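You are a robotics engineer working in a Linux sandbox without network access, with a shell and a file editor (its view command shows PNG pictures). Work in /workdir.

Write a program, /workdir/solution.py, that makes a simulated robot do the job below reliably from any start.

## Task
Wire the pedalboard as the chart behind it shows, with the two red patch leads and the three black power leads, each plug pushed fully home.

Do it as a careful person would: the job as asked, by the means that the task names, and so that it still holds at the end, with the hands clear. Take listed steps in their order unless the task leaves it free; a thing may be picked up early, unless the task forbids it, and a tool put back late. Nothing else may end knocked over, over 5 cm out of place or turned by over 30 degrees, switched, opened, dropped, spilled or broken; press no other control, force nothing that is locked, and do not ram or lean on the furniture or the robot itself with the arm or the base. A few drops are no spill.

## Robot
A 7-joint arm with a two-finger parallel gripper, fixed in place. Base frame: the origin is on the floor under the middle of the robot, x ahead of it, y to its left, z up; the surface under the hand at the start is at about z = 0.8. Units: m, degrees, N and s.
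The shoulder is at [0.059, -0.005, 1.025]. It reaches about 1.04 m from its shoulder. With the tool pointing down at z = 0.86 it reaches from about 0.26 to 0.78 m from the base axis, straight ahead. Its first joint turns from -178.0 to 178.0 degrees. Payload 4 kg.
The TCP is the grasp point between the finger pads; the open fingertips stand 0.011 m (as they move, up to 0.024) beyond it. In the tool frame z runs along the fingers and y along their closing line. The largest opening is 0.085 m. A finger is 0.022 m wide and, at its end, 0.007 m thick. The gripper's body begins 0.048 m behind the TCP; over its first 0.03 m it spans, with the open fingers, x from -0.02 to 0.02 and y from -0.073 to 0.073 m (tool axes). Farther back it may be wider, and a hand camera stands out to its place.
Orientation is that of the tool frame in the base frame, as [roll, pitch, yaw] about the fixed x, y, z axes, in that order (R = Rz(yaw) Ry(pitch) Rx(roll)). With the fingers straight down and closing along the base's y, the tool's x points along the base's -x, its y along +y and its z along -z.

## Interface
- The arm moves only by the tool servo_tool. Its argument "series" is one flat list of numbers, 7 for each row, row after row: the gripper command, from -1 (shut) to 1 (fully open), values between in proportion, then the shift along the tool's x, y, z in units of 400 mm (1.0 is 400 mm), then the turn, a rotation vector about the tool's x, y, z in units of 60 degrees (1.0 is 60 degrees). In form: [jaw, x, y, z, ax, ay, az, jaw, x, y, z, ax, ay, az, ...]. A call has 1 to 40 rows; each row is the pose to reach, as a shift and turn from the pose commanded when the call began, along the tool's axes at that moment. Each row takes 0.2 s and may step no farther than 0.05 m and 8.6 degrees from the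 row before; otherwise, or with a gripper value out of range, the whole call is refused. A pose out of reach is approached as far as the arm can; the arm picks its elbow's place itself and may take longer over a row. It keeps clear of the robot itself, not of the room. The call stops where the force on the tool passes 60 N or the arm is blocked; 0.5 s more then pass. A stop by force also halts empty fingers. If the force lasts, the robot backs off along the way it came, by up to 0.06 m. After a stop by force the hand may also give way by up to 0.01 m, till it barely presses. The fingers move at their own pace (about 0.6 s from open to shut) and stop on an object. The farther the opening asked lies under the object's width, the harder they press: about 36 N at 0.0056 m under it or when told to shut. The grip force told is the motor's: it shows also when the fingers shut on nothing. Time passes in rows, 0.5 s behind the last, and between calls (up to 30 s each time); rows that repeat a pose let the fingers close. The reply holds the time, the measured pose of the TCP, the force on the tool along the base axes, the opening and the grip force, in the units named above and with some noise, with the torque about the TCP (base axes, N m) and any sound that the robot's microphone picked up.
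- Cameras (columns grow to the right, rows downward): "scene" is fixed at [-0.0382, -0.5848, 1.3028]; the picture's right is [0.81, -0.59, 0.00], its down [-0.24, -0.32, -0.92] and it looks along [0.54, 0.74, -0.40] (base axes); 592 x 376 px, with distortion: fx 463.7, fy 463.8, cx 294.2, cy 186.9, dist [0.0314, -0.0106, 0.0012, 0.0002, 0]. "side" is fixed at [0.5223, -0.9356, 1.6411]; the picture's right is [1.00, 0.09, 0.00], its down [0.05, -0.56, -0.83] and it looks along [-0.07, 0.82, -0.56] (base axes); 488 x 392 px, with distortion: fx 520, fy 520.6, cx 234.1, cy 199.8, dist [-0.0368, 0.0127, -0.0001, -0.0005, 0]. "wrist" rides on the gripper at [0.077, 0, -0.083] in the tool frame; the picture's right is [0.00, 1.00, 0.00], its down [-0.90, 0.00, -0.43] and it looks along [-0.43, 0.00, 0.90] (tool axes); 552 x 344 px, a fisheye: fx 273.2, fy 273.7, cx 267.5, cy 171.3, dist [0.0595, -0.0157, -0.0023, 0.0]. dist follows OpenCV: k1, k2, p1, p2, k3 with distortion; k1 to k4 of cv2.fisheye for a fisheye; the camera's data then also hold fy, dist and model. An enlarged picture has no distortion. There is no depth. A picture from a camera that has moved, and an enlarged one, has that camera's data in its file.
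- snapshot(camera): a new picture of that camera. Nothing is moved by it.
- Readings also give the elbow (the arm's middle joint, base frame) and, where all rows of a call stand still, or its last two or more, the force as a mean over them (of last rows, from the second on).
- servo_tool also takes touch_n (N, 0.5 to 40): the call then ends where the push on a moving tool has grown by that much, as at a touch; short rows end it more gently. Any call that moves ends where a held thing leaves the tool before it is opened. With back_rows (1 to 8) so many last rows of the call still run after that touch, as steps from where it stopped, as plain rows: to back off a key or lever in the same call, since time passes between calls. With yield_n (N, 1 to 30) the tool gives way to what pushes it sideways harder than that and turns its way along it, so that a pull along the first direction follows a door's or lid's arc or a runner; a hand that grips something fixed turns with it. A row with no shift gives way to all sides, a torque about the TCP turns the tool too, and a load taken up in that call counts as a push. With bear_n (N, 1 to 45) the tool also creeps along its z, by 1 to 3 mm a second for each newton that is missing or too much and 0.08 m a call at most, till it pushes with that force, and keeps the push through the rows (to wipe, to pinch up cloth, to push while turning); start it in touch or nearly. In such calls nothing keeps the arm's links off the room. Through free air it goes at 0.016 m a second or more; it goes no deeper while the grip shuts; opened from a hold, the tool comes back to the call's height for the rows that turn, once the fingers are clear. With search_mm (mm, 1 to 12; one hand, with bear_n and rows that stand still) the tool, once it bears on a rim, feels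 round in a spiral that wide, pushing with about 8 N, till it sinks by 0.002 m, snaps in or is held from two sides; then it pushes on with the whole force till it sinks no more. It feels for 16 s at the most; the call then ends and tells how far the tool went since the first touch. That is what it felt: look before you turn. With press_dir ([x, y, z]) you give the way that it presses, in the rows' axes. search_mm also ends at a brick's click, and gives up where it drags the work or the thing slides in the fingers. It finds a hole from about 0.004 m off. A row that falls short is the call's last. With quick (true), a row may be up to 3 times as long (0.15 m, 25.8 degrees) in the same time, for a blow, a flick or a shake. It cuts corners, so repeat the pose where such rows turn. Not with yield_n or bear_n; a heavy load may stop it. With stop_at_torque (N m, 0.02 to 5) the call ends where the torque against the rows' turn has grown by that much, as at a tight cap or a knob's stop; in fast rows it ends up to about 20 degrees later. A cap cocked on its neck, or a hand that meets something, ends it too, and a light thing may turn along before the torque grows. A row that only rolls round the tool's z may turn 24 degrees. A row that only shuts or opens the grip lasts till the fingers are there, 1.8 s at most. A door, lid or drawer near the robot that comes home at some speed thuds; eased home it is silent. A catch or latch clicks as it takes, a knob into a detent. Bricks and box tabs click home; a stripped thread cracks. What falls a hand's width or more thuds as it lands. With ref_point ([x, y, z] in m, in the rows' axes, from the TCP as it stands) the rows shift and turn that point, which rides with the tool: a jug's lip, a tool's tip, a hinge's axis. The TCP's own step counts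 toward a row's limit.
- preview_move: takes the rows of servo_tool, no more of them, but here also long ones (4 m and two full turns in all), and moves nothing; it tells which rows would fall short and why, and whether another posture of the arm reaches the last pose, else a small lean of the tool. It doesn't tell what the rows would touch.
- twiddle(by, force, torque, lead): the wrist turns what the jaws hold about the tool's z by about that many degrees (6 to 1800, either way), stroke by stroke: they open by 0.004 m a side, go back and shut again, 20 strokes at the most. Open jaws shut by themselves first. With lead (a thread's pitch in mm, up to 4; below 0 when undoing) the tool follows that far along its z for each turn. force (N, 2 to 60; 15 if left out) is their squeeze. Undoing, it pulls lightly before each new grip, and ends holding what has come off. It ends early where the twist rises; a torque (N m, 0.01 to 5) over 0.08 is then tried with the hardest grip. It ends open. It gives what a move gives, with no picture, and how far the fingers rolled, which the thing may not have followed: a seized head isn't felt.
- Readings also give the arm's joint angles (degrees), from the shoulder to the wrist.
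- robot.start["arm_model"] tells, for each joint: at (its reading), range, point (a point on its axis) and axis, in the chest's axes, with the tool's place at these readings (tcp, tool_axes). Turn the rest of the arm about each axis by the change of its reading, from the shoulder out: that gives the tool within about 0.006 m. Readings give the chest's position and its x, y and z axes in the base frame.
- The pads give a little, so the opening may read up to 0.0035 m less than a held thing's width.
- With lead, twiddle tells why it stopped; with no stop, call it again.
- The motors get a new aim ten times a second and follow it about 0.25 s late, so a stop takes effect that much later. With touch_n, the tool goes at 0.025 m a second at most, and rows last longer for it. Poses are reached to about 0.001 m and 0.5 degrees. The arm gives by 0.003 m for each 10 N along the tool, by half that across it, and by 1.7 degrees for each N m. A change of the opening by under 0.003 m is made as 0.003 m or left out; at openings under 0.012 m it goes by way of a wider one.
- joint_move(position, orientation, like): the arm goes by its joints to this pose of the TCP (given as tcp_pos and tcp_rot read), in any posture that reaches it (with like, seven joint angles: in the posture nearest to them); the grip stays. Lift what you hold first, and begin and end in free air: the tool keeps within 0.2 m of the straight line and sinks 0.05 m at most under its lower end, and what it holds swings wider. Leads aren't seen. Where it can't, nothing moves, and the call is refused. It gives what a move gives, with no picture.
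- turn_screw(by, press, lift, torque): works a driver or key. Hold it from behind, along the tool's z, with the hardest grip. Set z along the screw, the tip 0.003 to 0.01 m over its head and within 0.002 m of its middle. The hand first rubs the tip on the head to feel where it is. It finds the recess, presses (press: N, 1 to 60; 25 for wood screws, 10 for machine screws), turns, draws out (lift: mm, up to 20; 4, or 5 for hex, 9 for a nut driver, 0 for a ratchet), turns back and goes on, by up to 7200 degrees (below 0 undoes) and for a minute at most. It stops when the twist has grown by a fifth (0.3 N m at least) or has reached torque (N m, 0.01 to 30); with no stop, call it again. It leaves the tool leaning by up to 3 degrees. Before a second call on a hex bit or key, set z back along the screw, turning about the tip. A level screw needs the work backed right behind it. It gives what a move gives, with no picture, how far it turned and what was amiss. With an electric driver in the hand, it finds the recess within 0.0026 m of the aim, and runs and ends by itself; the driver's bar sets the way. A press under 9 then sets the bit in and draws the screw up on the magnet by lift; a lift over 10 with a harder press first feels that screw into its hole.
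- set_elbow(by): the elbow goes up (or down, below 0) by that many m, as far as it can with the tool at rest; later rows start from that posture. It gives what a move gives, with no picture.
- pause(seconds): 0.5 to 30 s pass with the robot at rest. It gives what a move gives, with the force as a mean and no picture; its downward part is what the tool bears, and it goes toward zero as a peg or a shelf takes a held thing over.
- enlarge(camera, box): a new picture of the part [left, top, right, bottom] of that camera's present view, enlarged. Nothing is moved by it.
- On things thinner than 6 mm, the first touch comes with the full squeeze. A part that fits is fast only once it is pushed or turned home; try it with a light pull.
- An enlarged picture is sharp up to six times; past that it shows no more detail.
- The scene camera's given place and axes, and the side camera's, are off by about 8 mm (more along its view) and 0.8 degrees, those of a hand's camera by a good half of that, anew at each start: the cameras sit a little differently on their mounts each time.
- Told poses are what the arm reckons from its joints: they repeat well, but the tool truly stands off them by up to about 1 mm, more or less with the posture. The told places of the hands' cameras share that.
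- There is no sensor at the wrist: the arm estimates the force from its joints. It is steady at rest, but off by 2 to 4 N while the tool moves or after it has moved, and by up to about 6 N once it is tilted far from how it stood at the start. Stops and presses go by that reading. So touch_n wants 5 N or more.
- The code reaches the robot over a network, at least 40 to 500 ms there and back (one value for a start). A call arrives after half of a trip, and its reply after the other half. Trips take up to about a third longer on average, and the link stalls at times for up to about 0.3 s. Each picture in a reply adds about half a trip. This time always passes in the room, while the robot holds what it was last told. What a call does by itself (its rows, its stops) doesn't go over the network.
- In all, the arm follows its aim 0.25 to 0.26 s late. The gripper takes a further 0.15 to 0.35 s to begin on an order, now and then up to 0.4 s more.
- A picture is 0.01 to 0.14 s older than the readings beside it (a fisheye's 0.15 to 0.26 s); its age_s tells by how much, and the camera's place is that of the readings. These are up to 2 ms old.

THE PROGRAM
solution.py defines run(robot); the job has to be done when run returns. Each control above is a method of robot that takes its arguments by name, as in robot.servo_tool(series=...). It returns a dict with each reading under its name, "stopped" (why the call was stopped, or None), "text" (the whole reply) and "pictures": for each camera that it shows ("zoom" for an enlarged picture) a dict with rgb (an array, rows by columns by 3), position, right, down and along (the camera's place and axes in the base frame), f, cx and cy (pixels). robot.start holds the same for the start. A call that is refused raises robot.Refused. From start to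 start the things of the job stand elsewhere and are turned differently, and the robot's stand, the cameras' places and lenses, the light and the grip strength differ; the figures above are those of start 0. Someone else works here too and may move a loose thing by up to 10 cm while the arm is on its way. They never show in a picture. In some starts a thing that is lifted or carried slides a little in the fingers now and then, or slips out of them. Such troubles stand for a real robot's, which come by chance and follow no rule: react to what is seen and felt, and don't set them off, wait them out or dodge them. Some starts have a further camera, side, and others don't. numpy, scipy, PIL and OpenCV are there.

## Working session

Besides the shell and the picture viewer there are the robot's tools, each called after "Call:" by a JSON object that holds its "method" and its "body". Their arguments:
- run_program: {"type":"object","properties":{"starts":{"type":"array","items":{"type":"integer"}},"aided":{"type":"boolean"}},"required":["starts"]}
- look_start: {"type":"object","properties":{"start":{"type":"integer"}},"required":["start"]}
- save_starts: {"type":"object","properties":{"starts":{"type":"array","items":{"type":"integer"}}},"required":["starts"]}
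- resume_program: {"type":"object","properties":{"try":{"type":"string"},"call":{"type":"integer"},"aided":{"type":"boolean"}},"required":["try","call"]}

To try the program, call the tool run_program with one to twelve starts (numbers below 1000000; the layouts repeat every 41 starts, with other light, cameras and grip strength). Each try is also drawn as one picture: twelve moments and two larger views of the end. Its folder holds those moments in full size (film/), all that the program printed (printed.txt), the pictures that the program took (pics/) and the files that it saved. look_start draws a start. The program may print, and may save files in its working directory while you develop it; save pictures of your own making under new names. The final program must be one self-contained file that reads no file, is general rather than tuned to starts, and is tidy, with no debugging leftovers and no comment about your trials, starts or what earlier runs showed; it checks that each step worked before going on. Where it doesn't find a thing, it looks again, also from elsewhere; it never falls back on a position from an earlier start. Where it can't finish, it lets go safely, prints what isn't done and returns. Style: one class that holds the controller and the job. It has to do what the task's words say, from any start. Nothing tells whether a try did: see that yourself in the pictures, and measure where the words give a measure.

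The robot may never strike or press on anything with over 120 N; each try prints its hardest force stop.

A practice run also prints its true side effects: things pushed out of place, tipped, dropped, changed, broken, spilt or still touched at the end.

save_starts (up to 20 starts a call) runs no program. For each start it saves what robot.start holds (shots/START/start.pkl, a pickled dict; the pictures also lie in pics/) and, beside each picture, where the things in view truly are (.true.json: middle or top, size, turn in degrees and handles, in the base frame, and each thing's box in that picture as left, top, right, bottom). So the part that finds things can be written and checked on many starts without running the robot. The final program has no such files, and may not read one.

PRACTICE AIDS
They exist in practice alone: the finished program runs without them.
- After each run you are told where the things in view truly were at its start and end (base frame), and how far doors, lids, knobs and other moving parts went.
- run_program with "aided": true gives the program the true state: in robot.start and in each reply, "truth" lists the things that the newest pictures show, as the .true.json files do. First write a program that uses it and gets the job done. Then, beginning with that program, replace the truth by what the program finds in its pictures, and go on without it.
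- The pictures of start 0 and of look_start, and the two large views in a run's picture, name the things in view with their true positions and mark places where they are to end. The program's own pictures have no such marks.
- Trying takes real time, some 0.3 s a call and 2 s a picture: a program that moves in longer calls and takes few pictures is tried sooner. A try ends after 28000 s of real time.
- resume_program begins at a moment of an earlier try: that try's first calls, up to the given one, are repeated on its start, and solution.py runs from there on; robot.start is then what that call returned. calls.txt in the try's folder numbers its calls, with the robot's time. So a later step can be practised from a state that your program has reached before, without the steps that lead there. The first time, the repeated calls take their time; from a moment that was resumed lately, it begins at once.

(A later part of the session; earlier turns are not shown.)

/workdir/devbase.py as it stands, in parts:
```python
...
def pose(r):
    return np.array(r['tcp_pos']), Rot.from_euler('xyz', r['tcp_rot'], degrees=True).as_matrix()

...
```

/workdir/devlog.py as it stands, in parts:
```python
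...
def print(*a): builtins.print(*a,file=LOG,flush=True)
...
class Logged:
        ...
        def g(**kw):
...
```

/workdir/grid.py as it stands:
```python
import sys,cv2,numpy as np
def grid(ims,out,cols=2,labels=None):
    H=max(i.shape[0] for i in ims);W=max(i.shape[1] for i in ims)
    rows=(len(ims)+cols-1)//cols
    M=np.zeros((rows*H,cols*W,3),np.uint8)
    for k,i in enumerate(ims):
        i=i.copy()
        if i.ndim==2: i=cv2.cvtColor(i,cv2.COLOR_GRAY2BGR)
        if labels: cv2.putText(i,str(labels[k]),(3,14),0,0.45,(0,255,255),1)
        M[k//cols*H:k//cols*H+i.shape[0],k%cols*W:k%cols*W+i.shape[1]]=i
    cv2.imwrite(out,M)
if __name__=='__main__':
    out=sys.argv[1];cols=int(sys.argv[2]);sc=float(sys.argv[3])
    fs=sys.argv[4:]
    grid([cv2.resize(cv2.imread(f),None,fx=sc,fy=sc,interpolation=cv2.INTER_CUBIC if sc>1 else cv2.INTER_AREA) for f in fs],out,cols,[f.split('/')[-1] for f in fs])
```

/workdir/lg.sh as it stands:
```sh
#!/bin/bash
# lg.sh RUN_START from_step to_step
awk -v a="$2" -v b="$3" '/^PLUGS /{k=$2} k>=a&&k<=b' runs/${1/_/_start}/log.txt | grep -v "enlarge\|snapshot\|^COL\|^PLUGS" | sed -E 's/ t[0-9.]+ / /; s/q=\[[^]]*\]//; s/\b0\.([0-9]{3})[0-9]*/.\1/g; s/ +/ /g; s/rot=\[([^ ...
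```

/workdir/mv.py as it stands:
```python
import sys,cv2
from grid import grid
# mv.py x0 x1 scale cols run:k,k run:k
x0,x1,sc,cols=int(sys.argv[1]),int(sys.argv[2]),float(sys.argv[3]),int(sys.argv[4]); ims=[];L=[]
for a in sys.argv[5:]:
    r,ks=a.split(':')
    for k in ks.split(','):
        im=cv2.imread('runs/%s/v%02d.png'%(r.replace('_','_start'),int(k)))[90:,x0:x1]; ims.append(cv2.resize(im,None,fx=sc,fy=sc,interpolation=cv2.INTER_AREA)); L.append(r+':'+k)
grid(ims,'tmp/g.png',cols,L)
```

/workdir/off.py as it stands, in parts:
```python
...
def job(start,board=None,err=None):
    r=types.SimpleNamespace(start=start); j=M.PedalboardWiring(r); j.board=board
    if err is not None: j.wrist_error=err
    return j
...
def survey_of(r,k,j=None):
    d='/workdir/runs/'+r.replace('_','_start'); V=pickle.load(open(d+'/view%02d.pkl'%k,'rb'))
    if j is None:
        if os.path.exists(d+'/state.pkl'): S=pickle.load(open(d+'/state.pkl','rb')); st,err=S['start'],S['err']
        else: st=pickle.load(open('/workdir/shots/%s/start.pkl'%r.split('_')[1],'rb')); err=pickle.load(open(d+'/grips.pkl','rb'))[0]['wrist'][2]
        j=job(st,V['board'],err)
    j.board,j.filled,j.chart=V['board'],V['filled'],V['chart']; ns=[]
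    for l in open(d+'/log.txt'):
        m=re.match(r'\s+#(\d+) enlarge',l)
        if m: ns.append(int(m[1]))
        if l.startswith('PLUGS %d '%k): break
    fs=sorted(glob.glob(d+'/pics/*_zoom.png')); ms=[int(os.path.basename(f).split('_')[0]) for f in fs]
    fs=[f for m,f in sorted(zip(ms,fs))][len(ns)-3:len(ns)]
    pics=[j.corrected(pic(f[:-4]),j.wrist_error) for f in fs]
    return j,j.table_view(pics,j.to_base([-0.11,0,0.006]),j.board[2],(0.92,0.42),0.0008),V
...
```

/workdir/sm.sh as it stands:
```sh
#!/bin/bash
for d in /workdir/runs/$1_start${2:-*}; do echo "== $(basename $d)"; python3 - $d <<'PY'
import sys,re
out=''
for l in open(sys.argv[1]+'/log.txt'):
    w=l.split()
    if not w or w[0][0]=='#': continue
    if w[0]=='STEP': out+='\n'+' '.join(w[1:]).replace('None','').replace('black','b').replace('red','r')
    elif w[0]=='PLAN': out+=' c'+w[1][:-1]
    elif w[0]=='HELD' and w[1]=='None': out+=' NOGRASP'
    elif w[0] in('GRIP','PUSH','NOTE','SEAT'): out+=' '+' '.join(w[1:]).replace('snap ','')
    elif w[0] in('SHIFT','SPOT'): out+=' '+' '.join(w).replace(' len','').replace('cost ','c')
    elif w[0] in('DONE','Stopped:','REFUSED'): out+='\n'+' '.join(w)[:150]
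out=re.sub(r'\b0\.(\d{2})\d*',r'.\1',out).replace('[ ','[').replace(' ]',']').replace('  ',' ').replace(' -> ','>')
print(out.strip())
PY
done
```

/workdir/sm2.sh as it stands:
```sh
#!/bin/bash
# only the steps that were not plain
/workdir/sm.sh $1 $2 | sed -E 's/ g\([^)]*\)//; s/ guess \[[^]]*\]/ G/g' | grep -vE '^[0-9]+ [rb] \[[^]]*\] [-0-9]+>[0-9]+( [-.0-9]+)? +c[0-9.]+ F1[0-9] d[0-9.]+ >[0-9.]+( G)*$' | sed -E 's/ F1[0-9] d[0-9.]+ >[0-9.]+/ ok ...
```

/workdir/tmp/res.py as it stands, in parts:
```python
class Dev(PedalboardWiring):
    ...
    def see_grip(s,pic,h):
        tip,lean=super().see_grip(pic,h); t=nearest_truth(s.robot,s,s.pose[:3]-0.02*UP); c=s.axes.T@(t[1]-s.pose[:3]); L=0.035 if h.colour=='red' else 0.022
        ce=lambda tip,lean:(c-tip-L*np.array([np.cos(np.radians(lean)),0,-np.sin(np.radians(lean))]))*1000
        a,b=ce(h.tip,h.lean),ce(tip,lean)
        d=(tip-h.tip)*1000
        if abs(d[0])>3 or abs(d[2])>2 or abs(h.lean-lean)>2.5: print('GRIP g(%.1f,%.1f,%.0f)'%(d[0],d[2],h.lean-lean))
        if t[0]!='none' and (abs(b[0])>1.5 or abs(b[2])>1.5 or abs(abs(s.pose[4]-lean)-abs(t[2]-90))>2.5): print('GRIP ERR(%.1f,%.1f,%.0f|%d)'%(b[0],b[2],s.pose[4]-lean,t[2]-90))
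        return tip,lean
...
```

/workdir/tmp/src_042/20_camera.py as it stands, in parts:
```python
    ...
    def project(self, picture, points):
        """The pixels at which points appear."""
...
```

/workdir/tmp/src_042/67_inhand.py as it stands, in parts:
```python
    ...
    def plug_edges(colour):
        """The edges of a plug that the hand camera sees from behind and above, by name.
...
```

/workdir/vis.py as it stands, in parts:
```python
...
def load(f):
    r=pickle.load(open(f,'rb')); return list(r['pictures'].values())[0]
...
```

Call:
{"method": "run_program", "body": {"starts": [125,126,129,131,132,133,134,136,139,140,146,148]}}

```text
start 125: the program ran to its end; ended at 1063 s after 453 calls; force stops 0; side effects: none; picture: runs/046_start125/film.png
truly, at the start (base frame, m): red patch lead middle [0.332, 0.443, 0.803]; patch plug middle [0.382, 0.335, 0.807], turned 136.0 degrees; patch plug middle [0.42, 0.363, 0.807], turned -154.0 degrees; red patch lead middle [0.547, 0.169, 0.806]; patch plug middle [0.46, 0.251, 0.807], turned -39.0 degrees; patch plug middle [0.499, 0.278, 0.807], turned 36.0 degrees; black power lead middle [0.156, 0.542, 0.802]; power plug middle [0.171, 0.431, 0.805], turned -170.0 degrees; power plug middle [0.216, 0.448, 0.805], turned 42.0 degrees; black power lead middle [0.372, 0.25, 0.802]; power plug middle [0.286, 0.291, 0.805], turned -111.0 degrees; power plug middle [0.298, 0.338, 0.805], turned 88.0 degrees; black power lead middle [0.547, 0.147, 0.802]; power plug middle [0.435, 0.144, 0.805], turned -117.0 degrees; power plug middle [0.445, 0.191, 0.806], turned 101.0 degrees
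truly, at the end (base frame, m): red patch lead middle [0.281, 0.38, 0.826]; patch plug middle [0.383, 0.438, 0.849], turned 152.0 degrees; patch plug middle [0.338, 0.483, 0.849], turned 138.0 degrees; red patch lead middle [0.43, 0.249, 0.828]; patch plug middle [0.427, 0.394, 0.849], turned 61.0 degrees; patch plug middle [0.577, 0.244, 0.849], turned 132.0 degrees; black power lead middle [0.327, 0.352, 0.834]; power plug middle [0.472, 0.339, 0.849], turned 169.0 degrees; power plug middle [0.312, 0.5, 0.849], turned 137.0 degrees; black power lead middle [0.365, 0.307, 0.824]; power plug middle [0.4, 0.411, 0.849], turned 3.0 degrees; power plug middle [0.497, 0.314, 0.849], turned -35.0 degrees; black power lead middle [0.499, 0.174, 0.83]; power plug middle [0.522, 0.289, 0.849], turned 116.0 degrees; power plug middle [0.594, 0.216, 0.849], turned -46.0 degrees; pedalboard middle [0.504, 0.409, 0.845], turned -45.0 degrees

start 126: the program ran to its end; ended at 1016 s after 448 calls; force stops 0; side effects: none; picture: runs/046_start126/film.png
truly, at the start (base frame, m): red patch lead middle [0.523, 0.232, 0.803]; patch plug middle [0.443, 0.143, 0.807], turned 70.0 degrees; patch plug middle [0.485, 0.119, 0.807], turned 139.0 degrees; red patch lead middle [0.48, -0.091, 0.804]; patch plug middle [0.437, 0.018, 0.807], turned -168.0 degrees; patch plug middle [0.483, 0.03, 0.807], turned -169.0 degrees; black power lead middle [0.429, 0.357, 0.802]; power plug middle [0.348, 0.28, 0.805], turned 136.0 degrees; power plug middle [0.388, 0.253, 0.805], turned -4.0 degrees; black power lead middle [0.312, -0.026, 0.801]; power plug middle [0.342, 0.081, 0.805], turned -28.0 degrees; power plug middle [0.384, 0.059, 0.805], turned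 -27.0 degrees; black power lead middle [0.447, -0.243, 0.802]; power plug middle [0.419, -0.135, 0.805], turned 169.0 degrees; power plug middle [0.467, -0.133, 0.805], turned 172.0 degrees; pedalboard middle [0.601, 0.066, 0.845], turned -89.0 degrees
truly, at the end (base frame, m): red patch lead middle [0.42, 0.199, 0.827]; patch plug middle [0.534, 0.171, 0.849], turned 119.0 degrees; patch plug middle [0.533, 0.234, 0.849], turned 94.0 degrees; red patch lead middle [0.437, 0.003, 0.829]; patch plug middle [0.536, 0.108, 0.849], turned 88.0 degrees; patch plug middle [0.54, -0.104, 0.849], turned 88.0 degrees; black power lead middle [0.448, 0.137, 0.843]; power plug middle [0.53, 0.037, 0.849], turned -89.0 degrees; power plug middle [0.525, 0.264, 0.849], turned -118.0 degrees; black power lead middle [0.427, 0.066, 0.826]; power plug middle [0.528, 0.139, 0.849], turned -84.0 degrees; power plug middle [0.531, 0.002, 0.849], turned -80.0 degrees; black power lead middle [0.428, -0.084, 0.826]; power plug middle [0.531, -0.033, 0.849], turned 76.0 degrees; power plug middle [0.533, -0.135, 0.849], turned 86.0 degrees; pedalboard middle [0.602, 0.066, 0.845], turned -89.0 degrees

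start 129: the program ran to its end; ended at 1058 s after 433 calls; force stops 0; side effects: none; picture: runs/046_start129/film.png
truly, at the start (base frame, m): red patch lead middle [0.208, 0.617, 0.803]; patch plug middle [0.256, 0.507, 0.807], turned 135.0 degrees; patch plug middle [0.295, 0.535, 0.807], turned -155.0 degrees; red patch lead middle [0.473, 0.302, 0.804]; patch plug middle [0.379, 0.376, 0.807], turned -95.0 degrees; patch plug middle [0.416, 0.408, 0.807], turned -143.0 degrees; black power lead middle [0.108, 0.652, 0.802]; power plug middle [0.12, 0.541, 0.805], turned -173.0 degrees; power plug middle [0.166, 0.556, 0.805], turned 140.0 degrees; black power lead middle [0.387, 0.366, 0.802]; power plug middle [0.281, 0.404, 0.805], turned -135.0 degrees; power plug middle [0.307, 0.445, 0.805], turned 71.0 degrees; black power lead middle [0.497, 0.175, 0.802]; power plug middle [0.393, 0.213, 0.805], turned -132.0 degrees; power plug middle [0.419, 0.254, 0.805], turned 79.0 degrees
truly, at the end (base frame, m): red patch lead middle [0.247, 0.465, 0.826]; patch plug middle [0.349, 0.524, 0.849], turned -176.0 degrees; patch plug middle [0.305, 0.569, 0.849], turned 138.0 degrees; red patch lead middle [0.398, 0.335, 0.827]; patch plug middle [0.393, 0.48, 0.849], turned 76.0 degrees; patch plug middle [0.544, 0.33, 0.849], turned 133.0 degrees; black power lead middle [0.293, 0.439, 0.833]; power plug middle [0.439, 0.425, 0.849], turned -111.0 degrees; power plug middle [0.277, 0.585, 0.848], turned 142.0 degrees; black power lead middle [0.348, 0.375, 0.824]; power plug middle [0.366, 0.497, 0.849], turned 102.0 degrees; power plug middle [0.464, 0.4, 0.849], turned 126.0 degrees; black power lead middle [0.45, 0.265, 0.825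]; power plug middle [0.488, 0.375, 0.849], turned -39.0 degrees; power plug middle [0.561, 0.303, 0.849], turned 13.0 degrees; pedalboard middle [0.47, 0.495, 0.845], turned -45.0 degrees

start 131: the program ran to its end; ended at 1134 s after 542 calls; force stops 0; side effects: none; picture: runs/046_start131/film.png
truly, at the start (base frame, m): red patch lead middle [0.149, 0.579, 0.803]; patch plug middle [0.21, 0.474, 0.807], turned -169.0 degrees; patch plug middle [0.241, 0.51, 0.807], turned -138.0 degrees; red patch lead middle [0.466, 0.268, 0.803]; patch plug middle [0.359, 0.324, 0.807], turned -136.0 degrees; patch plug middle [0.39, 0.358, 0.807], turned -145.0 degrees; black power lead middle [0.067, 0.614, 0.802]; power plug middle [0.09, 0.505, 0.805], turned 173.0 degrees; power plug middle [0.134, 0.525, 0.805], turned -177.0 degrees; black power lead middle [0.385, 0.258, 0.802]; power plug middle [0.282, 0.286, 0.805], turned -125.0 degrees; power plug middle [0.294, 0.334, 0.805], turned 63.0 degrees; black power lead middle [0.463, 0.168, 0.803]; power plug middle [0.351, 0.213, 0.805], turned -133.0 degrees; power plug middle [0.407, 0.26, 0.806], turned -78.0 degrees; pedalboard middle [0.431, 0.481, 0.845], turned -47.0 degrees
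truly, at the end (base frame, m): red patch lead middle [0.199, 0.469, 0.826]; patch plug middle [0.311, 0.514, 0.849], turned 175.0 degrees; patch plug middle [0.268, 0.559, 0.849], turned 136.0 degrees; red patch lead middle [0.355, 0.321, 0.827]; patch plug middle [0.354, 0.468, 0.849], turned -45.0 degrees; patch plug middle [0.499, 0.313, 0.849], turned 130.0 degrees; black power lead middle [0.266, 0.431, 0.833]; power plug middle [0.397, 0.411, 0.849], turned -69.0 degrees; power plug middle [0.242, 0.577, 0.849], turned 135.0 degrees; black power lead middle [0.311, 0.361, 0.832]; power plug middle [0.327, 0.486, 0.849], turned -29.0 degrees; power plug middle [0.421, 0.386, 0.849], turned -50.0 degrees; black power lead middle [0.412, 0.245, 0.828]; power plug middle [0.445, 0.36, 0.849], turned -55.0 degrees; power plug middle [0.516, 0.286, 0.849], turned 26.0 degrees; pedalboard middle [0.431, 0.481, 0.845], turned -47.0 degrees

start 132: the program ran to its end; ended at 1842 s after 911 calls; force stops 0; side effects: none; picture: runs/046_start132/film.png
truly, at the start (base frame, m): red patch lead middle [0.477, 0.253, 0.803]; patch plug middle [0.446, 0.137, 0.807], turned 96.0 degrees; patch plug middle [0.494, 0.135, 0.807], turned 166.0 degrees; red patch lead middle [0.521, -0.097, 0.803]; patch plug middle [0.463, 0.008, 0.807], turned -179.0 degrees; patch plug middle [0.509, 0.022, 0.807], turned 174.0 degrees; black power lead middle [0.367, 0.361, 0.802]; power plug middle [0.364, 0.249, 0.805], turned 15.0 degrees; power plug middle [0.411, 0.258, 0.805], turned 24.0 degrees; black power lead middle [0.407, -0.05, 0.802]; power plug middle [0.37, 0.055, 0.805], turned 176.0 degrees; power plug middle [0.418, 0.061, 0.805],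 turned 72.0 degrees; black power lead middle [0.419, -0.216, 0.802]; power plug middle [0.416, -0.105, 0.806], turned -117.0 degrees; power plug middle [0.463, -0.114, 0.805], turned 27.0 degrees; pedalboard middle [0.609, -0.047, 0.845], turned -89.0 degrees
truly, at the end (base frame, m): red patch lead middle [0.428, 0.085, 0.824]; patch plug middle [0.541, 0.057, 0.849], turned -116.0 degrees; patch plug middle [0.54, 0.12, 0.849], turned 95.0 degrees; red patch lead middle [0.445, -0.111, 0.827]; patch plug middle [0.543, -0.005, 0.849], turned 80.0 degrees; patch plug middle [0.548, -0.218, 0.849], turned 90.0 degrees; black power lead middle [0.454, 0.014, 0.832]; power plug middle [0.537, -0.077, 0.848], turned -91.0 degrees; power plug middle [0.532, 0.15, 0.849], turned 99.0 degrees; black power lead middle [0.44, -0.053, 0.833]; power plug middle [0.535, 0.026, 0.849], turned 84.0 degrees; power plug middle [0.538, -0.111, 0.849], turned -91.0 degrees; black power lead middle [0.444, -0.2, 0.829]; power plug middle [0.539, -0.147, 0.849], turned 89.0 degrees; power plug middle [0.541, -0.249, 0.849], turned -85.0 degrees; pedalboard middle [0.609, -0.047, 0.845], turned -89.0 degrees

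start 133: the program ran to its end; ended at 887 s after 376 calls; force stops 0; side effects: none; picture: runs/046_start133/film.png
truly, at the start (base frame, m): red patch lead middle [0.32, 0.444, 0.803]; patch plug middle [0.394, 0.351, 0.807], turned 53.0 degrees; patch plug middle [0.425, 0.387, 0.807], turned -141.0 degrees; red patch lead middle [0.576, 0.244, 0.803]; patch plug middle [0.465, 0.287, 0.807], turned -140.0 degrees; patch plug middle [0.491, 0.327, 0.807], turned -149.0 degrees; black power lead middle [0.134, 0.551, 0.802]; power plug middle [0.179, 0.448, 0.805], turned 109.0 degrees; power plug middle [0.218, 0.477, 0.805], turned -152.0 degrees; black power lead middle [0.384, 0.323, 0.805]; power plug middle [0.295, 0.378, 0.805], turned -128.0 degrees; power plug middle [0.344, 0.434, 0.805], turned 32.0 degrees; black power lead middle [0.56, 0.077, 0.802]; power plug middle [0.489, 0.163, 0.805], turned -164.0 degrees; power plug middle [0.531, 0.185, 0.805], turned 40.0 degrees
truly, at the end (base frame, m): red patch lead middle [0.315, 0.41, 0.826]; patch plug middle [0.414, 0.475, 0.849], turned -44.0 degrees; patch plug middle [0.366, 0.516, 0.849], turned -59.0 degrees; red patch lead middle [0.475, 0.287, 0.829]; patch plug middle [0.461, 0.434, 0.849], turned -39.0 degrees; patch plug middle [0.621, 0.294, 0.849], turned -23.0 degrees; black power lead middle [0.418, 0.325, 0.825]; power plug middle [0.536, 0.358, 0.849], turned -54.0 degrees; power plug middle [0.432, 0.449, 0.848], turned 143.0 degrees; black power lead middle [0.361, 0.391, 0.831]; power plug middle [0.338, 0.531, 0.849], turned -39.0 degrees; power plug middle [0.509, 0.382, 0.849], turned 131.0 degrees; black power lead middle [0.533, 0.221,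 0.827]; power plug middle [0.562, 0.335, 0.849], turned -36.0 degrees; power plug middle [0.639, 0.268, 0.849], turned -23.0 degrees; pedalboard middle [0.536, 0.454, 0.845], turned -41.0 degrees

start 134: the program ran to its end; ended at 1061 s after 522 calls; force stops 0; side effects: power lead a on the floor; power lead b on the floor; picture: runs/046_start134/film.png
truly, at the start (base frame, m): red patch lead middle [0.202, 0.563, 0.803]; patch plug middle [0.288, 0.48, 0.807], turned 157.0 degrees; patch plug middle [0.314, 0.521, 0.807], turned -133.0 degrees; red patch lead middle [0.587, 0.213, 0.803]; patch plug middle [0.482, 0.27, 0.807], turned -147.0 degrees; patch plug middle [0.513, 0.307, 0.807], turned -154.0 degrees; black power lead middle [0.109, 0.54, 0.802]; power plug middle [0.176, 0.45, 0.805], turned -141.0 degrees; power plug middle [0.207, 0.487, 0.805], turned 77.0 degrees; black power lead middle [0.406, 0.262, 0.802]; power plug middle [0.329, 0.325, 0.805], turned -156.0 degrees; power plug middle [0.37, 0.351, 0.805], turned 44.0 degrees; black power lead middle [0.535, 0.139, 0.802]; power plug middle [0.434, 0.186, 0.805], turned 55.0 degrees; power plug middle [0.464, 0.225, 0.806], turned 148.0 degrees
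truly, at the end (base frame, m): red patch lead middle [0.28, 0.44, 0.828]; patch plug middle [0.383, 0.5, 0.849], turned -82.0 degrees; patch plug middle [0.338, 0.544, 0.849], turned 139.0 degrees; red patch lead middle [0.431, 0.311, 0.829]; patch plug middle [0.427, 0.456, 0.849], turned -3.0 degrees; patch plug middle [0.578, 0.307, 0.849], turned 133.0 degrees; black power lead middle [0.183, 0.312, 0.003]; power plug middle [0.079, 0.408, 0.007], turned 151.0 degrees; power plug middle [0.109, 0.267, 0.006], turned 27.0 degrees; black power lead middle [0.39, 0.353, 0.823]; power plug middle [0.4, 0.473, 0.849], turned -37.0 degrees; power plug middle [0.497, 0.377, 0.849], turned -37.0 degrees; black power lead middle [0.486, 0.24, 0.826]; power plug middle [0.523, 0.352, 0.849], turned -38.0 degrees; power plug middle [0.595, 0.28, 0.849], turned -26.0 degrees; pedalboard middle [0.504, 0.472, 0.845], turned -45.0 degrees

start 136: the program ran to its end; ended at 967 s after 429 calls; force stops 0; side effects: none; picture: runs/046_start136/film.png
truly, at the start (base frame, m): red patch lead middle [0.154, 0.576, 0.803]; patch plug middle [0.207, 0.47, 0.807], turned 136.0 degrees; patch plug middle [0.245, 0.499, 0.807], turned -154.0 degrees; red patch lead middle [0.437, 0.272, 0.804]; patch plug middle [0.341, 0.344, 0.807], turned 43.0 degrees; patch plug middle [0.378, 0.374, 0.807], turned 43.0 degrees; black power lead middle [0.029, 0.661, 0.802]; power plug middle [0.051, 0.551, 0.805], turned -173.0 degrees; power plug middle [0.095, 0.57, 0.805], turned -163.0 degrees; black power lead middle [0.228, 0.325, 0.802]; power plug middle [0.138, 0.391, 0.805], turned -149.0 degrees; power plug middle [0.175, 0.423, 0.805], turned 54.0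 degrees; black power lead middle [0.487, 0.22, 0.803]; power plug middle [0.376, 0.221, 0.805], turned -126.0 degrees; power plug middle [0.386, 0.268, 0.806], turned -18.0 degrees; pedalboard middle [0.391, 0.513, 0.845], turned -42.0 degrees
truly, at the end (base frame, m): red patch lead middle [0.163, 0.48, 0.832]; patch plug middle [0.269, 0.536, 0.849], turned -43.0 degrees; patch plug middle [0.222, 0.579, 0.849], turned -42.0 degrees; red patch lead middle [0.325, 0.35, 0.826]; patch plug middle [0.315, 0.495, 0.849], turned -40.0 degrees; patch plug middle [0.472, 0.352, 0.849], turned 127.0 degrees; black power lead middle [0.217, 0.452, 0.826]; power plug middle [0.362, 0.441, 0.849], turned 176.0 degrees; power plug middle [0.194, 0.594, 0.849], turned 141.0 degrees; black power lead middle [0.27, 0.387, 0.825]; power plug middle [0.287, 0.51, 0.849], turned -35.0 degrees; power plug middle [0.388, 0.418, 0.849], turned 40.0 degrees; black power lead middle [0.386, 0.28, 0.826]; power plug middle [0.415, 0.394, 0.849], turned 109.0 degrees; power plug middle [0.49, 0.325, 0.849], turned 112.0 degrees; pedalboard middle [0.391, 0.513, 0.845], turned -42.0 degrees

start 139: the program ran to its end; ended at 1040 s after 500 calls; force stops 0; side effects: none; picture: runs/046_start139/film.png
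truly, at the start (base frame, m): red patch lead middle [0.219, 0.621, 0.804]; patch plug middle [0.255, 0.507, 0.807], turned 34.0 degrees; patch plug middle [0.298, 0.531, 0.807], turned 30.0 degrees; red patch lead middle [0.493, 0.291, 0.806]; patch plug middle [0.401, 0.369, 0.807], turned -153.0 degrees; patch plug middle [0.44, 0.397, 0.807], turned 46.0 degrees; black power lead middle [0.053, 0.65, 0.802]; power plug middle [0.107, 0.552, 0.805], turned 47.0 degrees; power plug middle [0.143, 0.583, 0.805], turned -143.0 degrees; black power lead middle [0.342, 0.355, 0.802]; power plug middle [0.236, 0.391, 0.805], turned -130.0 degrees; power plug middle [0.261, 0.432, 0.805], turned 84.0 degrees; black power lead middle [0.568, 0.244, 0.802]; power plug middle [0.459, 0.271, 0.805], turned -154.0 degrees; power plug middle [0.48, 0.314, 0.805], turned 84.0 degrees; pedalboard middle [0.46, 0.532, 0.845], turned -42.0 degrees
truly, at the end (base frame, m): red patch lead middle [0.243, 0.5, 0.834]; patch plug middle [0.296, 0.606, 0.849], turned -43.0 degrees; patch plug middle [0.342, 0.562, 0.849], turned -43.0 degrees; red patch lead middle [0.398, 0.372, 0.827]; patch plug middle [0.387, 0.52, 0.849], turned -40.0 degrees; patch plug middle [0.542, 0.374, 0.849], turned 134.0 degrees; black power lead middle [0.289, 0.477, 0.828]; power plug middle [0.434, 0.466, 0.849], turned 143.0 degrees; power plug middle [0.269, 0.622, 0.849], turned 140.0 degrees; black power lead middle [0.339, 0.422, 0.827]; power plug middle [0.36, 0.536, 0.849], turned 126.0 degrees; power plug middle [0.46, 0.441, 0.849], turned 136.0 degrees; black power lead middle [0.459, 0.3, 0.827]; power plug middle [0.485, 0.417, 0.849], turned 91.0 degrees; power plug middle [0.559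, 0.347, 0.849], turned -41.0 degrees; pedalboard middle [0.464, 0.537, 0.845], turned -43.0 degrees

start 140: the program ran to its end; ended at 932 s after 425 calls; force stops 0; side effects: none; picture: runs/046_start140/film.png
truly, at the start (base frame, m): red patch lead middle [0.453, 0.158, 0.804]; patch plug middle [0.442, 0.038, 0.807], turned -176.0 degrees; patch plug middle [0.489, 0.046, 0.807], turned -173.0 degrees; red patch lead middle [0.443, -0.18, 0.803]; patch plug middle [0.454, -0.061, 0.807], turned 147.0 degrees; patch plug middle [0.5, -0.075, 0.807], turned 141.0 degrees; black power lead middle [0.444, 0.238, 0.802]; power plug middle [0.421, 0.128, 0.805], turned 169.0 degrees; power plug middle [0.469, 0.129, 0.805], turned 24.0 degrees; black power lead middle [0.4, -0.042, 0.802]; power plug middle [0.342, 0.052, 0.805], turned -166.0 degrees; power plug middle [0.386, 0.069, 0.805], turned 33.0 degrees; black power lead middle [0.358, -0.372, 0.802]; power plug middle [0.333, -0.263, 0.805], turned 168.0 degrees; power plug middle [0.381, -0.263, 0.805], turned 16.0 degrees; pedalboard middle [0.603, -0.078, 0.845], turned -88.0 degrees
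truly, at the end (base frame, m): red patch lead middle [0.42, 0.059, 0.826]; patch plug middle [0.535, 0.026, 0.849], turned -105.0 degrees; patch plug middle [0.533, 0.089, 0.849], turned 94.0 degrees; red patch lead middle [0.44, -0.146, 0.827]; patch plug middle [0.537, -0.036, 0.849], turned 76.0 degrees; patch plug middle [0.543, -0.249, 0.849], turned 90.0 degrees; black power lead middle [0.436, 0.001, 0.834]; power plug middle [0.532, -0.108, 0.849], turned 92.0 degrees; power plug middle [0.525, 0.119, 0.849], turned 95.0 degrees; black power lead middle [0.428, -0.077, 0.825]; power plug middle [0.528, -0.006, 0.849], turned -78.0 degrees; power plug middle [0.533, -0.143, 0.849], turned 57.0 degrees; black power lead middle [0.431, -0.234, 0.826]; power plug middle [0.534, -0.178, 0.849], turned -86.0 degrees; power plug middle [0.537, -0.28, 0.849], turned 62.0 degrees; pedalboard middle [0.603, -0.078, 0.845], turned -88.0 degrees

start 146: the program ran to its end; ended at 1014 s after 450 calls; force stops 0; side effects: none; picture: runs/046_start146/film.png
truly, at the start (base frame, m): red patch lead middle [0.501, 0.213, 0.803]; patch plug middle [0.458, 0.102, 0.807], turned 90.0 degrees; patch plug middle [0.505, 0.094, 0.807], turned 160.0 degrees; red patch lead middle [0.42, -0.109, 0.803]; patch plug middle [0.467, 0.001, 0.807], turned 131.0 degrees; patch plug middle [0.506, -0.026, 0.807], turned 128.0 degrees; black power lead middle [0.411, 0.301, 0.802]; power plug middle [0.378, 0.194, 0.805], turned 38.0 degrees; power plug middle [0.426, 0.19, 0.805], turned 170.0 degrees; black power lead middle [0.412, -0.147, 0.805]; power plug middle [0.341, -0.061, 0.805], turned -171.0 degrees; power plug middle [0.385, -0.043,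 0.805], turned 95.0 degrees; black power lead middle [0.404, -0.335, 0.802]; power plug middle [0.356, -0.234, 0.805], turned -177.0 degrees; power plug middle [0.403, -0.223, 0.805], turned 26.0 degrees; pedalboard middle [0.614, -0.06, 0.845], turned -90.0 degrees
truly, at the end (base frame, m): red patch lead middle [0.434, 0.076, 0.826]; patch plug middle [0.548, 0.046, 0.849], turned 117.0 degrees; patch plug middle [0.548, 0.109, 0.849], turned 92.0 degrees; red patch lead middle [0.448, -0.124, 0.828]; patch plug middle [0.548, -0.016, 0.849], turned -88.0 degrees; patch plug middle [0.549, -0.229, 0.849], turned 86.0 degrees; black power lead middle [0.449, 0.025, 0.834]; power plug middle [0.541, -0.087, 0.849], turned 103.0 degrees; power plug middle [0.541, 0.14, 0.849], turned 93.0 degrees; black power lead middle [0.44, -0.059, 0.826]; power plug middle [0.541, 0.015, 0.849], turned -78.0 degrees; power plug middle [0.542, -0.122, 0.849], turned -79.0 degrees; black power lead middle [0.437, -0.21, 0.826]; power plug middle [0.542, -0.158, 0.849], turned -86.0 degrees; power plug middle [0.542, -0.26, 0.849], turned 59.0 degrees; pedalboard middle [0.614, -0.06, 0.845], turned -90.0 degrees

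start 148: the program ran to its end; ended at 975 s after 459 calls; force stops 0; side effects: none; picture: runs/046_start148/film.png
truly, at the start (base frame, m): red patch lead middle [0.141, 0.608, 0.803]; patch plug middle [0.229, 0.528, 0.807], turned 149.0 degrees; patch plug middle [0.253, 0.569, 0.807], turned -132.0 degrees; red patch lead middle [0.402, 0.351, 0.803]; patch plug middle [0.311, 0.429, 0.807], turned -159.0 degrees; patch plug middle [0.349, 0.458, 0.807], turned -167.0 degrees; black power lead middle [0.009, 0.673, 0.802]; power plug middle [0.074, 0.582, 0.805], turned 49.0 degrees; power plug middle [0.105, 0.619, 0.806], turned -16.0 degrees; black power lead middle [0.291, 0.287, 0.801]; power plug middle [0.236, 0.384, 0.805], turned 17.0 degrees; power plug middle [0.282, 0.398, 0.805], turned 18.0 degrees; black power lead middle [0.526, 0.145, 0.802]; power plug middle [0.435, 0.211, 0.805], turned -142.0 degrees; power plug middle [0.471, 0.243, 0.805], turned 48.0 degrees; pedalboard middle [0.4, 0.584, 0.845], turned -45.0 degrees
truly, at the end (base frame, m): red patch lead middle [0.177, 0.555, 0.825]; patch plug middle [0.279, 0.613, 0.849], turned 152.0 degrees; patch plug middle [0.235, 0.658, 0.849], turned 138.0 degrees; red patch lead middle [0.327, 0.423, 0.831]; patch plug middle [0.323, 0.57, 0.849], turned 120.0 degrees; patch plug middle [0.474, 0.42, 0.849], turned 133.0 degrees; black power lead middle [0.223, 0.533, 0.837]; power plug middle [0.208, 0.674, 0.849], turned -42.0 degrees; power plug middle [0.369, 0.514, 0.849], turned -39.0 degrees; black power lead middle [0.281, 0.46, 0.83]; power plug middle [0.296, 0.586, 0.849], turned -35.0 degrees; power plug middle [0.394, 0.49, 0.849], turned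 132.0 degrees; black power lead middle [0.38, 0.355, 0.826]; power plug middle [0.419, 0.465, 0.849], turned 130.0 degrees; power plug middle [0.491, 0.393, 0.849], turned 126.0 degrees; pedalboard middle [0.4, 0.585, 0.845], turned -45.0 degrees
```

```bash
cd /workdir && ./sm2.sh 046 | cut -c1-200 | awk '/^==/{p=($2~/13[24]/)} p' | awk '!/^==/ || 1' | head -70; cat runs/046_start134/printed.txt | tail -3
```

```text
== 046_start132
1 r [-.08 .04] 106>5 -.13 c0.0 DRAWn ok
2 r [-.12 -.11] -50>9 c0.7 DRAW ok
3 WAY [-.17 .10] SHIFT .08 back .02
7 b [-.02 .17] 9>6 nomeasure G
8 b [-.04 .17] 5>6 nomeasure SPOT [-.08 .07] -40 SHIFT .01 back .02 held
9 b [-.02 .14] -7>6 c12.0 SPOT [-.08 .08] -37 SHIFT .03 back .02 2:1.6 RESEAT 2 FAIL d31.4 located [0.3 -0.1 0.]
10 b [-.07 .09] -17>6 c1.0 nose SPOT [-.19 .00] -86 SHIFT .12 back .17
11 b [-.12 .18] 99>6 c0.0 nose SPOT [-.16 .08] -65 SHIFT .01 back .04
12 b [-.15 .09] -38>6 nomeasure SPOT [-.14 .04] -65 SHIFT .04 back .02
13 b [-.13 .04] -45>6 c2.5 NOGRASP SPOT [-.19 -.03] -87 SHIFT .03 back .02 nopinch
14 b [-.13 .05] -38>6 c0.9 NOGRASP SPOT [-.19 -.03] -87 SHIFT .04 back .02
15 b [-.17 -.02] -56>6 nomeasure SPOT [-.19 .00] -86 SHIFT .01 back .02 nopinch
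16 b [-.17 -.02] -55>6 c1.5 DRAWn ok
17 b [-.11 -.07] 77>8 c0.3 DRAW ok
18 b [-.06 -.05] 55>10 c0.7 DRAW ok
20 b [-.03 .08] 37>7 nomeasure
21 b [-.03 .08] 35>7 c11.6 nose SPOT [-.08 -.07] -43 SHIFT .10 back .16
22 b [-.05 -.02] -25>7 c1.0 DRAW carryfail .01 True [-.07 -.02 .12] held 6:0.8 RESEAT 6 FAIL d9.3 located [-0.2 -0.2 -0.]
23 b [-.05 -.01] -29>7 c0.1 DRAWn carryfail .01 True [-0.1 0. .12] held
24 b [-.05 -.01] -29>7 c2.2 nose SPOT [-0.1 -.08] -49 SHIFT .10 back .17 nopinch
25 b [-.05 -.01] -33>7 c2.0 nose DRAWn carryfail .01 True [-.08 -0. .03]
26 b [-.05 -.01] -31>7 c0.9 NOGRASP SPOT [-.19 -.06] -84 SHIFT .01 back .02 RISESTOP
27 b [-.10 -.02] -58>7 c0.9 DRAWn carryfail .01 True [-.11 -.02 .03] held
28 b [-0.1 -.03] -53>7 c0.4 DRAWn carryfail .01 True [-.13 .01 .12] held
29 b [-.09 -.03] -54>7 c0.9 SPOT [-.19 -.09] -85 SHIFT .07 back .08
30 b [-.15 -.07] -81>7 c2.0 ok 6:1.0 RESEAT 6 FAIL d10.8 located [0.4 0.5 0.] 5:0.6 6:0.8
DONE 10 911
== 046_start134
2 r [-.13 .31] 43>2 c1.1 SPOT [-.08 .31] 54 SHIFT .01 back .09
10 b [-.23 .17] -85>6 c0.1 FAIL d2.8 located [-0.3 0.4 -0.] 2:0.6 2:0.6
Stopped: a plug could not be found, taken or pushed home.
DONE 8 522
```

```bash
cd /workdir && ./lg.sh 046_134 10 11 150 | head -50; grep -h '^PLUGS\|^STEP' runs/046_start134/log.txt | sed -n '1,24p' | cut -c1-260; python3 mv.py 100 700 0.9 2 046_134:1,3,10,11
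```

```text
STEP 10 black [-0.23 .171] -85 -> 6 None
 #316 s16 b=[-.230 .171 .201] r140.7 F=[1.7, -1.2, 0.8] op=.021 {'mean force': [1.64, -1.14, 0.66]}
 #317 s7 b=[-.266 .132 .130] r140.8 F=[-0.8, 0.1, -0.1] op=.021 {'mean force': [-0.64, -0.04, 0.03]}
 #319 s7 b=[-.187 .140 .130] r140.8 F=[-1.4, -1.5, 0.1] op=.021 {'mean force': [-1.26, -1.5, 0.06]}
PLAN 0.18
GRASP err (array([-113.7, 405.1, 805.5]), 0) pose [0. 0.] op .017
 #321 s6 b=[-.234 .178 .130] r139.8 F=[0.0, -1.0, -0.1] op=.017 {'mean force': [-0.06, -1.09, 0.05]}
 #322 s21 {T10} b=[-.234 .178 .033] r139.8 F=[-0.8, -0.9, 2.7] op=.017 
 #323 s10 {T6} b=[-.233 .178 .025] r139.8 F=[-0.3, -0.8, 1.4] op=.017 
 #324 s2 b=[-.233 .178 .025] r139.8 F=[-0.3, -0.8, 1.3] op=.010 {'mean force': [-0.29, -0.79, 1.36]}
HELD namespace(colour='black', tip=array([-.028, -0. , .019]), lean=0, opening=.010, taken_at=array([ .169, .387, .825, -40.2 , -0.3 , -0. ]))
 #325 s12 {T7.0} b=[-.233 .178 .130] r139.8 F=[0.2, -1.1, -1.3] op=.010 
 #326 s15 {T7.0} b=[-.233 .178 .270] r139.8 F=[0.1, -1.1, -1.4] op=.010 
 #327 s13 {T7.0} b=[-.233 .179 .270] r-134.8 F=[0.5, -1.3, 0.2] op=.010 
 #328 s31 {T7.0} b=[-.082 -.026 .129] r-134.4 F=[-1.7, -0.8, 2.0] op=.010 
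 #329 s14 {T10} b=[-.082 -.027 .069] r-134.4 F=[0.4, -0.8, 1.2] op=.010 
 #330 s5 b=[-.082 -.027 .069] r-134.4 F=[0.4, -0.9, 1.1] op=.010 {'mean force': [0.46, -0.88, 1.16]}
GRIP g(4.0,0.0,1)
 #332 s9 {T10} b=[-.044 -.027 .069] r-134.4 F=[-0.4, -3.0, 0.9] op=.010 
 #333 s5 b=[-.044 -.027 .069] r-134.9 F=[-1.1, -1.1, 0.6] op=.010 {'mean force': [-1.09, -1.14, 0.54]}
HOLE [-0.8 0.1 -0.3]
 #335 s5 b=[-.031 -.027 .068] r-134.9 F=[0.0, -1.2, 0.1] op=.010 {'mean force': [-0.22, -1.19, -0.04]}
 #336 s8 {T5} b=[-.024 -.027 .069] r-134.9 F=[-1.3, -1.1, 0.9] op=.010 stopped in row 6: the force on the tool changed by as much as was asked; the co
 #337 s7 {'bear_n': 10, 'press_dir': [-.999, .005, -.020], 'ref_point': [-.024, .000, .019]} b=[-.021 -.026 .069] r-134.8 F=[-7.1, -6.9, 3.7] op=.010 
PUSH FAIL d2.8
 #338 s5 {'bear_n': 2, 'press_dir': [-.999, .003, -.029], 'ref_point': [-.024, .000, .019]} b=[-.021 -.026 .069] r-134.9 F=[-0.9, -1.0, 1.2] op=.010 {
 #339 s30 {T10} b=[-.078 -.027 .068] r-134.9 F=[1.3, -0.3, 1.1] op=.010 
 #340 s6 {T7.0} b=[-.079 -.028 .090] r-134.5 F=[-1.3, -0.3, -1.0] op=.010 
 #341 s40 {T7.0} b=[-.198 .129 .090] r159.6 F=[0.0, -0.2, -0.6] op=.010 
 #342 s13 {T7.0} b=[-.234 .177 .090] r140.1 F=[1.9, -2.9, 0.6] op=.010 
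 #343 s14 {T8} b=[-.233 .178 .027] r140.1 F=[0.2, -2.5, 2.7] op=.010 
 #344 s2 b=[-.233 .178 .027] r140.1 F=[0.1, -2.5, 1.9] op=.019 {'mean force': [0.11, -2.5, 2.21]}
 #345 s23 {T7.0} b=[-.233 .178 .129] r140.1 F=[-0.1, 0.9, 0.3] op=.019 {'heard': 'thud, thud, thud'}
 #346 s16 b=[-.120 -.000 .309] r-135.0 F=[-0.4, -2.4, 0.4] op=.085 {'mean force': [-0.4, -2.31, 0.45]}
 #347 joint0 b=[-.120 .000 .309] r-134.4 F=[-0.1, -1.2, 0.2] op=.085 
 #349 s11 b=[-.083 .213 .139] r-134.9 F=[0.7, -2.7, -0.4] op=.085 {'mean force': [0.9, -2.45, -0.36]}
 #351 s11 b=[-.085 -.027 .140] r-134.8 F=[0.5, -1.0, 0.5] op=.085 {'mean force': [0.54, -0.74, 0.52]}
 #353 s10 b=[-.085 -.230 .139] r-134.8 F=[-1.1, -0.9, 0.5] op=.085 {'mean force': [-0.87, -0.98, 0.39]}
NOTE located [-0.3 0.4 -0. ]
 #355 s12 b=[-.120 .000 .310] r-134.5 F=[1.5, -1.2, 1.2] op=.085 {'mean force': [1.05, -1.21, 1.42]}
 #356 joint0 b=[-.119 -.000 .309] r-134.5 F=[1.6, -0.2, 1.9] op=.085 
 #358 s7 b=[-.120 .100 .310] r-134.5 F=[1.3, -1.5, 1.4] op=.085 {'mean force': [1.0, -1.45, 1.39]}
 #362 s7 b=[-.120 .000 .310] r-134.5 F=[0.6, -1.1, -0.2] op=.085 {'mean force': [0.59, -1.16, 0.12]}
 #363 joint0 b=[-.120 .000 .310] r-134.5 F=[0.5, -1.1, -0.2] op=.085 
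 #365 s7 b=[-.119 -0.1 0.31 ] r-134.5 F=[-0.1, -0.1, 0.8] op=.085 {'mean force': [0.24, -0.28, 0.68]}
PLUGS 1 [('r', [-0.085, 0.17], -79, 0.88, False), ('r', [-0.038, 0.18], -78, 0.88, False), ('r', [-0.048, -0.133], 95, 0.87, False), ('r', [-0.095, -0.137], 95, 0.85, False), ('b', [-0.164, 0.022], 77, 0.94, False), ('b', [-0.117, 0.011], 77, 0.9, False), ('b'
STEP 1 red [-0.085  0.17 ] -79 -> 3 0.2857
PLUGS 2 [('r', [-0.048, -0.133], 95, 0.87, False), ('r', [-0.096, -0.137], 95, 0.86, False), ('r', [-0.136, 0.311], 43, 0.78, True), ('b', [-0.165, 0.022], 77, 0.94, False), ('b', [-0.118, 0.011], 77, 0.9, False), ('b', [-0.142, -0.144], 97, 0.83, False), ('b'
STEP 2 red [-0.136  0.311] 43 -> 2 None
PLUGS 3 [('r', [-0.048, -0.134], 96, 0.84, False), ('r', [-0.085, 0.302], 60, 0.83, True), ('r', [-0.095, -0.137], 95, 0.83, False), ('b', [-0.164, 0.022], 77, 0.93, False), ('b', [-0.118, 0.011], 77, 0.91, False), ('b', [-0.23, 0.173], -85, 0.89, False), ('b'
STEP 3 red [-0.085  0.302] 60 -> 2 None
PLUGS 4 [('r', [-0.048, -0.133], 95, 0.87, False), ('r', [-0.095, -0.137], 95, 0.86, False), ('b', [-0.164, 0.022], 77, 0.94, False), ('b', [-0.117, 0.011], 76, 0.9, False), ('b', [-0.23, 0.171], -85, 0.89, False), ('b', [-0.141, -0.144], 97, 0.84, False), ('b
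STEP 4 black [-0.117  0.011] 76 -> 7 None
PLUGS 5 [('r', [-0.048, -0.133], 95, 0.87, False), ('r', [-0.096, -0.135], 95, 0.85, False), ('b', [-0.169, 0.035], 73, 0.93, True), ('b', [-0.23, 0.171], -85, 0.89, False), ('b', [-0.141, -0.144], 96, 0.83, False), ('b', [-0.19, -0.149], 98, 0.83, False), ('b
STEP 5 black [-0.169  0.035] 73 -> 4 None
PLUGS 6 [('r', [-0.048, -0.133], 95, 0.88, False), ('r', [-0.096, -0.137], 94, 0.86, False), ('b', [-0.141, -0.144], 96, 0.9, False), ('b', [-0.19, -0.149], 98, 0.9, False), ('b', [-0.23, 0.171], -85, 0.89, False), ('b', [-0.176, 0.152], -86, 0.76, False)]
STEP 6 red [-0.096 -0.137] 94 -> 5 -0.1357
PLUGS 7 [('r', [-0.161, -0.119], -79, 0.91, True), ('b', [-0.19, -0.149], 98, 0.9, False), ('b', [-0.23, 0.171], -85, 0.89, False), ('b', [-0.14, -0.143], 97, 0.89, False), ('b', [-0.176, 0.153], -86, 0.76, False)]
STEP 7 red [-0.161 -0.119] -79 -> 9 None
PLUGS 8 [('b', [-0.141, -0.144], 95, 0.9, False), ('b', [-0.19, -0.149], 98, 0.89, False), ('b', [-0.23, 0.171], -85, 0.88, False), ('b', [-0.176, 0.153], -87, 0.77, False)]
STEP 8 black [-0.141 -0.144] 95 -> 10 None
PLUGS 9 [('b', [-0.185, -0.082], 83, 0.93, True), ('b', [-0.23, 0.171], -85, 0.9, False), ('b', [-0.176, 0.153], -86, 0.76, False)]
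STEP 9 black [-0.185 -0.082] 83 -> 8 None
PLUGS 10 [('b', [-0.23, 0.171], -85, 0.9, False), ('b', [-0.176, 0.153], -87, 0.76, False)]
STEP 10 black [-0.23   0.171] -85 -> 6 None
PLUGS 11 []
PLUGS 12 []
PLUGS 13 []
PLUGS 14 []
```

View /workdir/tmp/g.png

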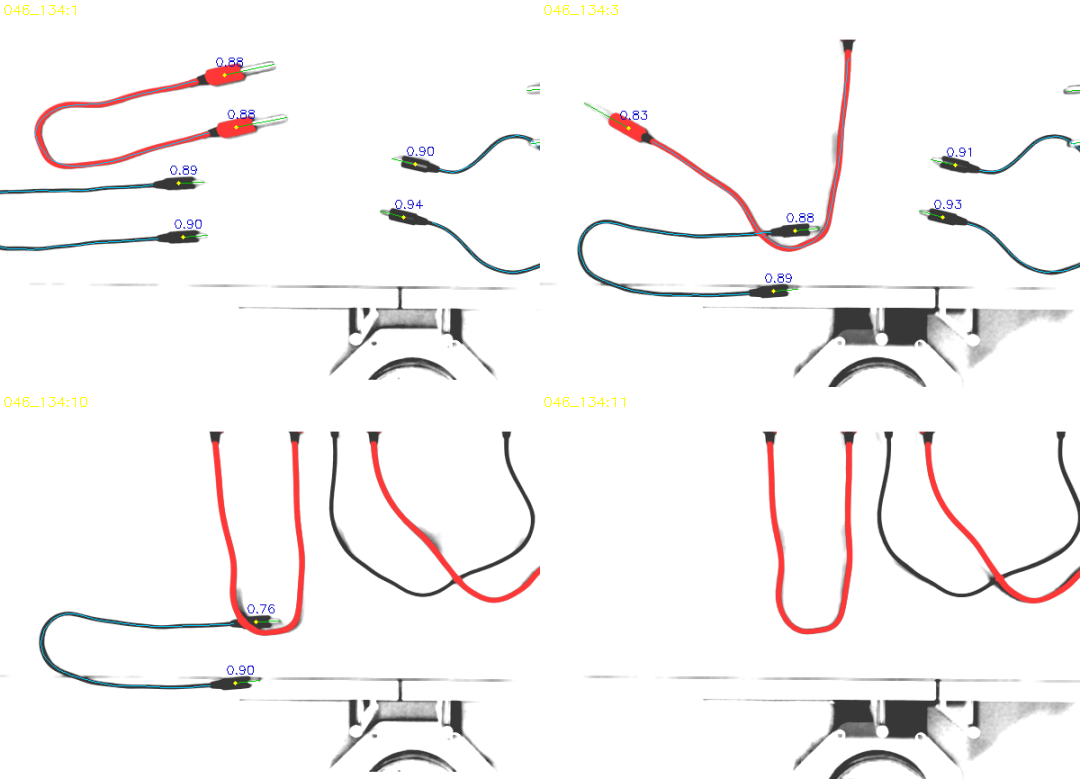

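```bash
cd /workdir && cat > t_g5.py <<'E'
from off import *
import sys
ims=[];L=[]
for a in sys.argv[1:]:
    r,k=a.split(':'); d='runs/'+r.replace('_','_start'); G=pickle.load(open(d+'/grips.pkl','rb')); g=G[int(k)]
    S=pickle.load(open(d+'/state.pkl','rb')); j=job(S['start'],g['board'],S['err']); j.pose,j.axes=g['pose'],g['axes']
    h=types.SimpleNamespace(**g['held']); tip,lean=j.see_grip(g['pic'],h); print(a,h.colour,h.tip,tip,lean)
    im=g['pic']['rgb'][:,:,::-1].copy(); im=np.clip((im/255.)**0.55*255,0,255).astype(np.uint8)
    for t,l,col in ((h.tip,h.lean,(0,255,0)),(tip,lean,(0,0,255))):
        l=np.radians(l)
        for name,(p,w) in j.plug_edges(h.colour).items():
            q=np.stack([t[0]+p[:,0]*np.cos(l)-p[:,2]*np.sin(l),t[1]+p[:,1],t[2]-p[:,0]*np.sin(l)-p[:,2]*np.cos(l)],-1)
            for x,y in j.project(g['pic'],j.pose[:3]+q@j.axes.T): cv2.circle(im,(int(x),int(y)),1,col,-1)
    c=j.project(g['pic'],j.pose[:3]+np.array([0,0,0.019])@j.axes.T).astype(int)
    cut=lambda im:cv2.resize(im[max(c[1]-170,0):c[1]+150,max(c[0]-90,0):c[0]+90],None,fx=1.6,fy=1.6)
    ims+=[cut(im),cut(np.clip((g['pic']['rgb'][:,:,::-1]/255.)**0.55*255,0,255).astype(np.uint8))]; L+=[a,'']
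grid(ims,'tmp/g.png',4,L)
E
./lg.sh 042_80 7 7 150 | grep -A9 "^GRIP\|^HOLE" | head -14; grep -c '^HOLE' runs/042_start80/log.txt; awk '/^PLUGS 7 /{exit} /^HOLE/{n++} END{print n}' runs/042_start80/log.txt; python3 t_g5.py 046_134:-1 042_80:2
```

```text
HOLE [-0.8 -1. -0.3]
 #232 s5 b=[-.033 -.099 .069] r-134.9 F=[-2.3, -0.2, -0.9] op=.010 {'mean force': [-2.23, -0.15, -0.7]}
 #233 s8 {T5} b=[-.024 -.099 .069] r-134.8 F=[-1.7, -0.5, 0.4] op=.010 stopped in row 8: the force on the tool changed by as much as was asked; the co
 #234 s7 {'bear_n': 10, 'press_dir': [-.999, -.004, -.012], 'ref_point': [-.027, .001, .020]} b=[-.023 -.099 .069] r-134.8 F=[-7.6, -6.3, 2.3] op=.010
PUSH FAIL d2.8
 #235 s5 {'bear_n': 2, 'press_dir': [-.999, -.004, -.020], 'ref_point': [-.027, .001, .020]} b=[-.024 -.099 .069] r-134.7 F=[-1.5, -1.0, 0.5] op=.010 
 #236 s30 {T10} b=[-.081 -.099 .069] r-134.7 F=[-1.8, 0.1, -0.8] op=.010 
 #237 s6 {T7.0} b=[-.081 -.099 0.09 ] r-134.7 F=[-1.1, 0.9, -0.4] op=.010 
 #238 s20 {T7.0} b=[-.171 -.130 0.09 ] r-47.5 F=[-1.8, 0.3, -0.1] op=.010 
 #239 s14 {T8} b=[-.170 -.131 .028] r-47.6 F=[-2.4, 0.6, 0.5] op=.010 
11
2
046_134:-1 black [-0.0285 -0.      0.0197] [-0.0245  0.0001  0.0197] -1.125
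042_80:2 black [-0.0283  0.      0.0207] [-0.0271  0.0015  0.0205] -0.375
```

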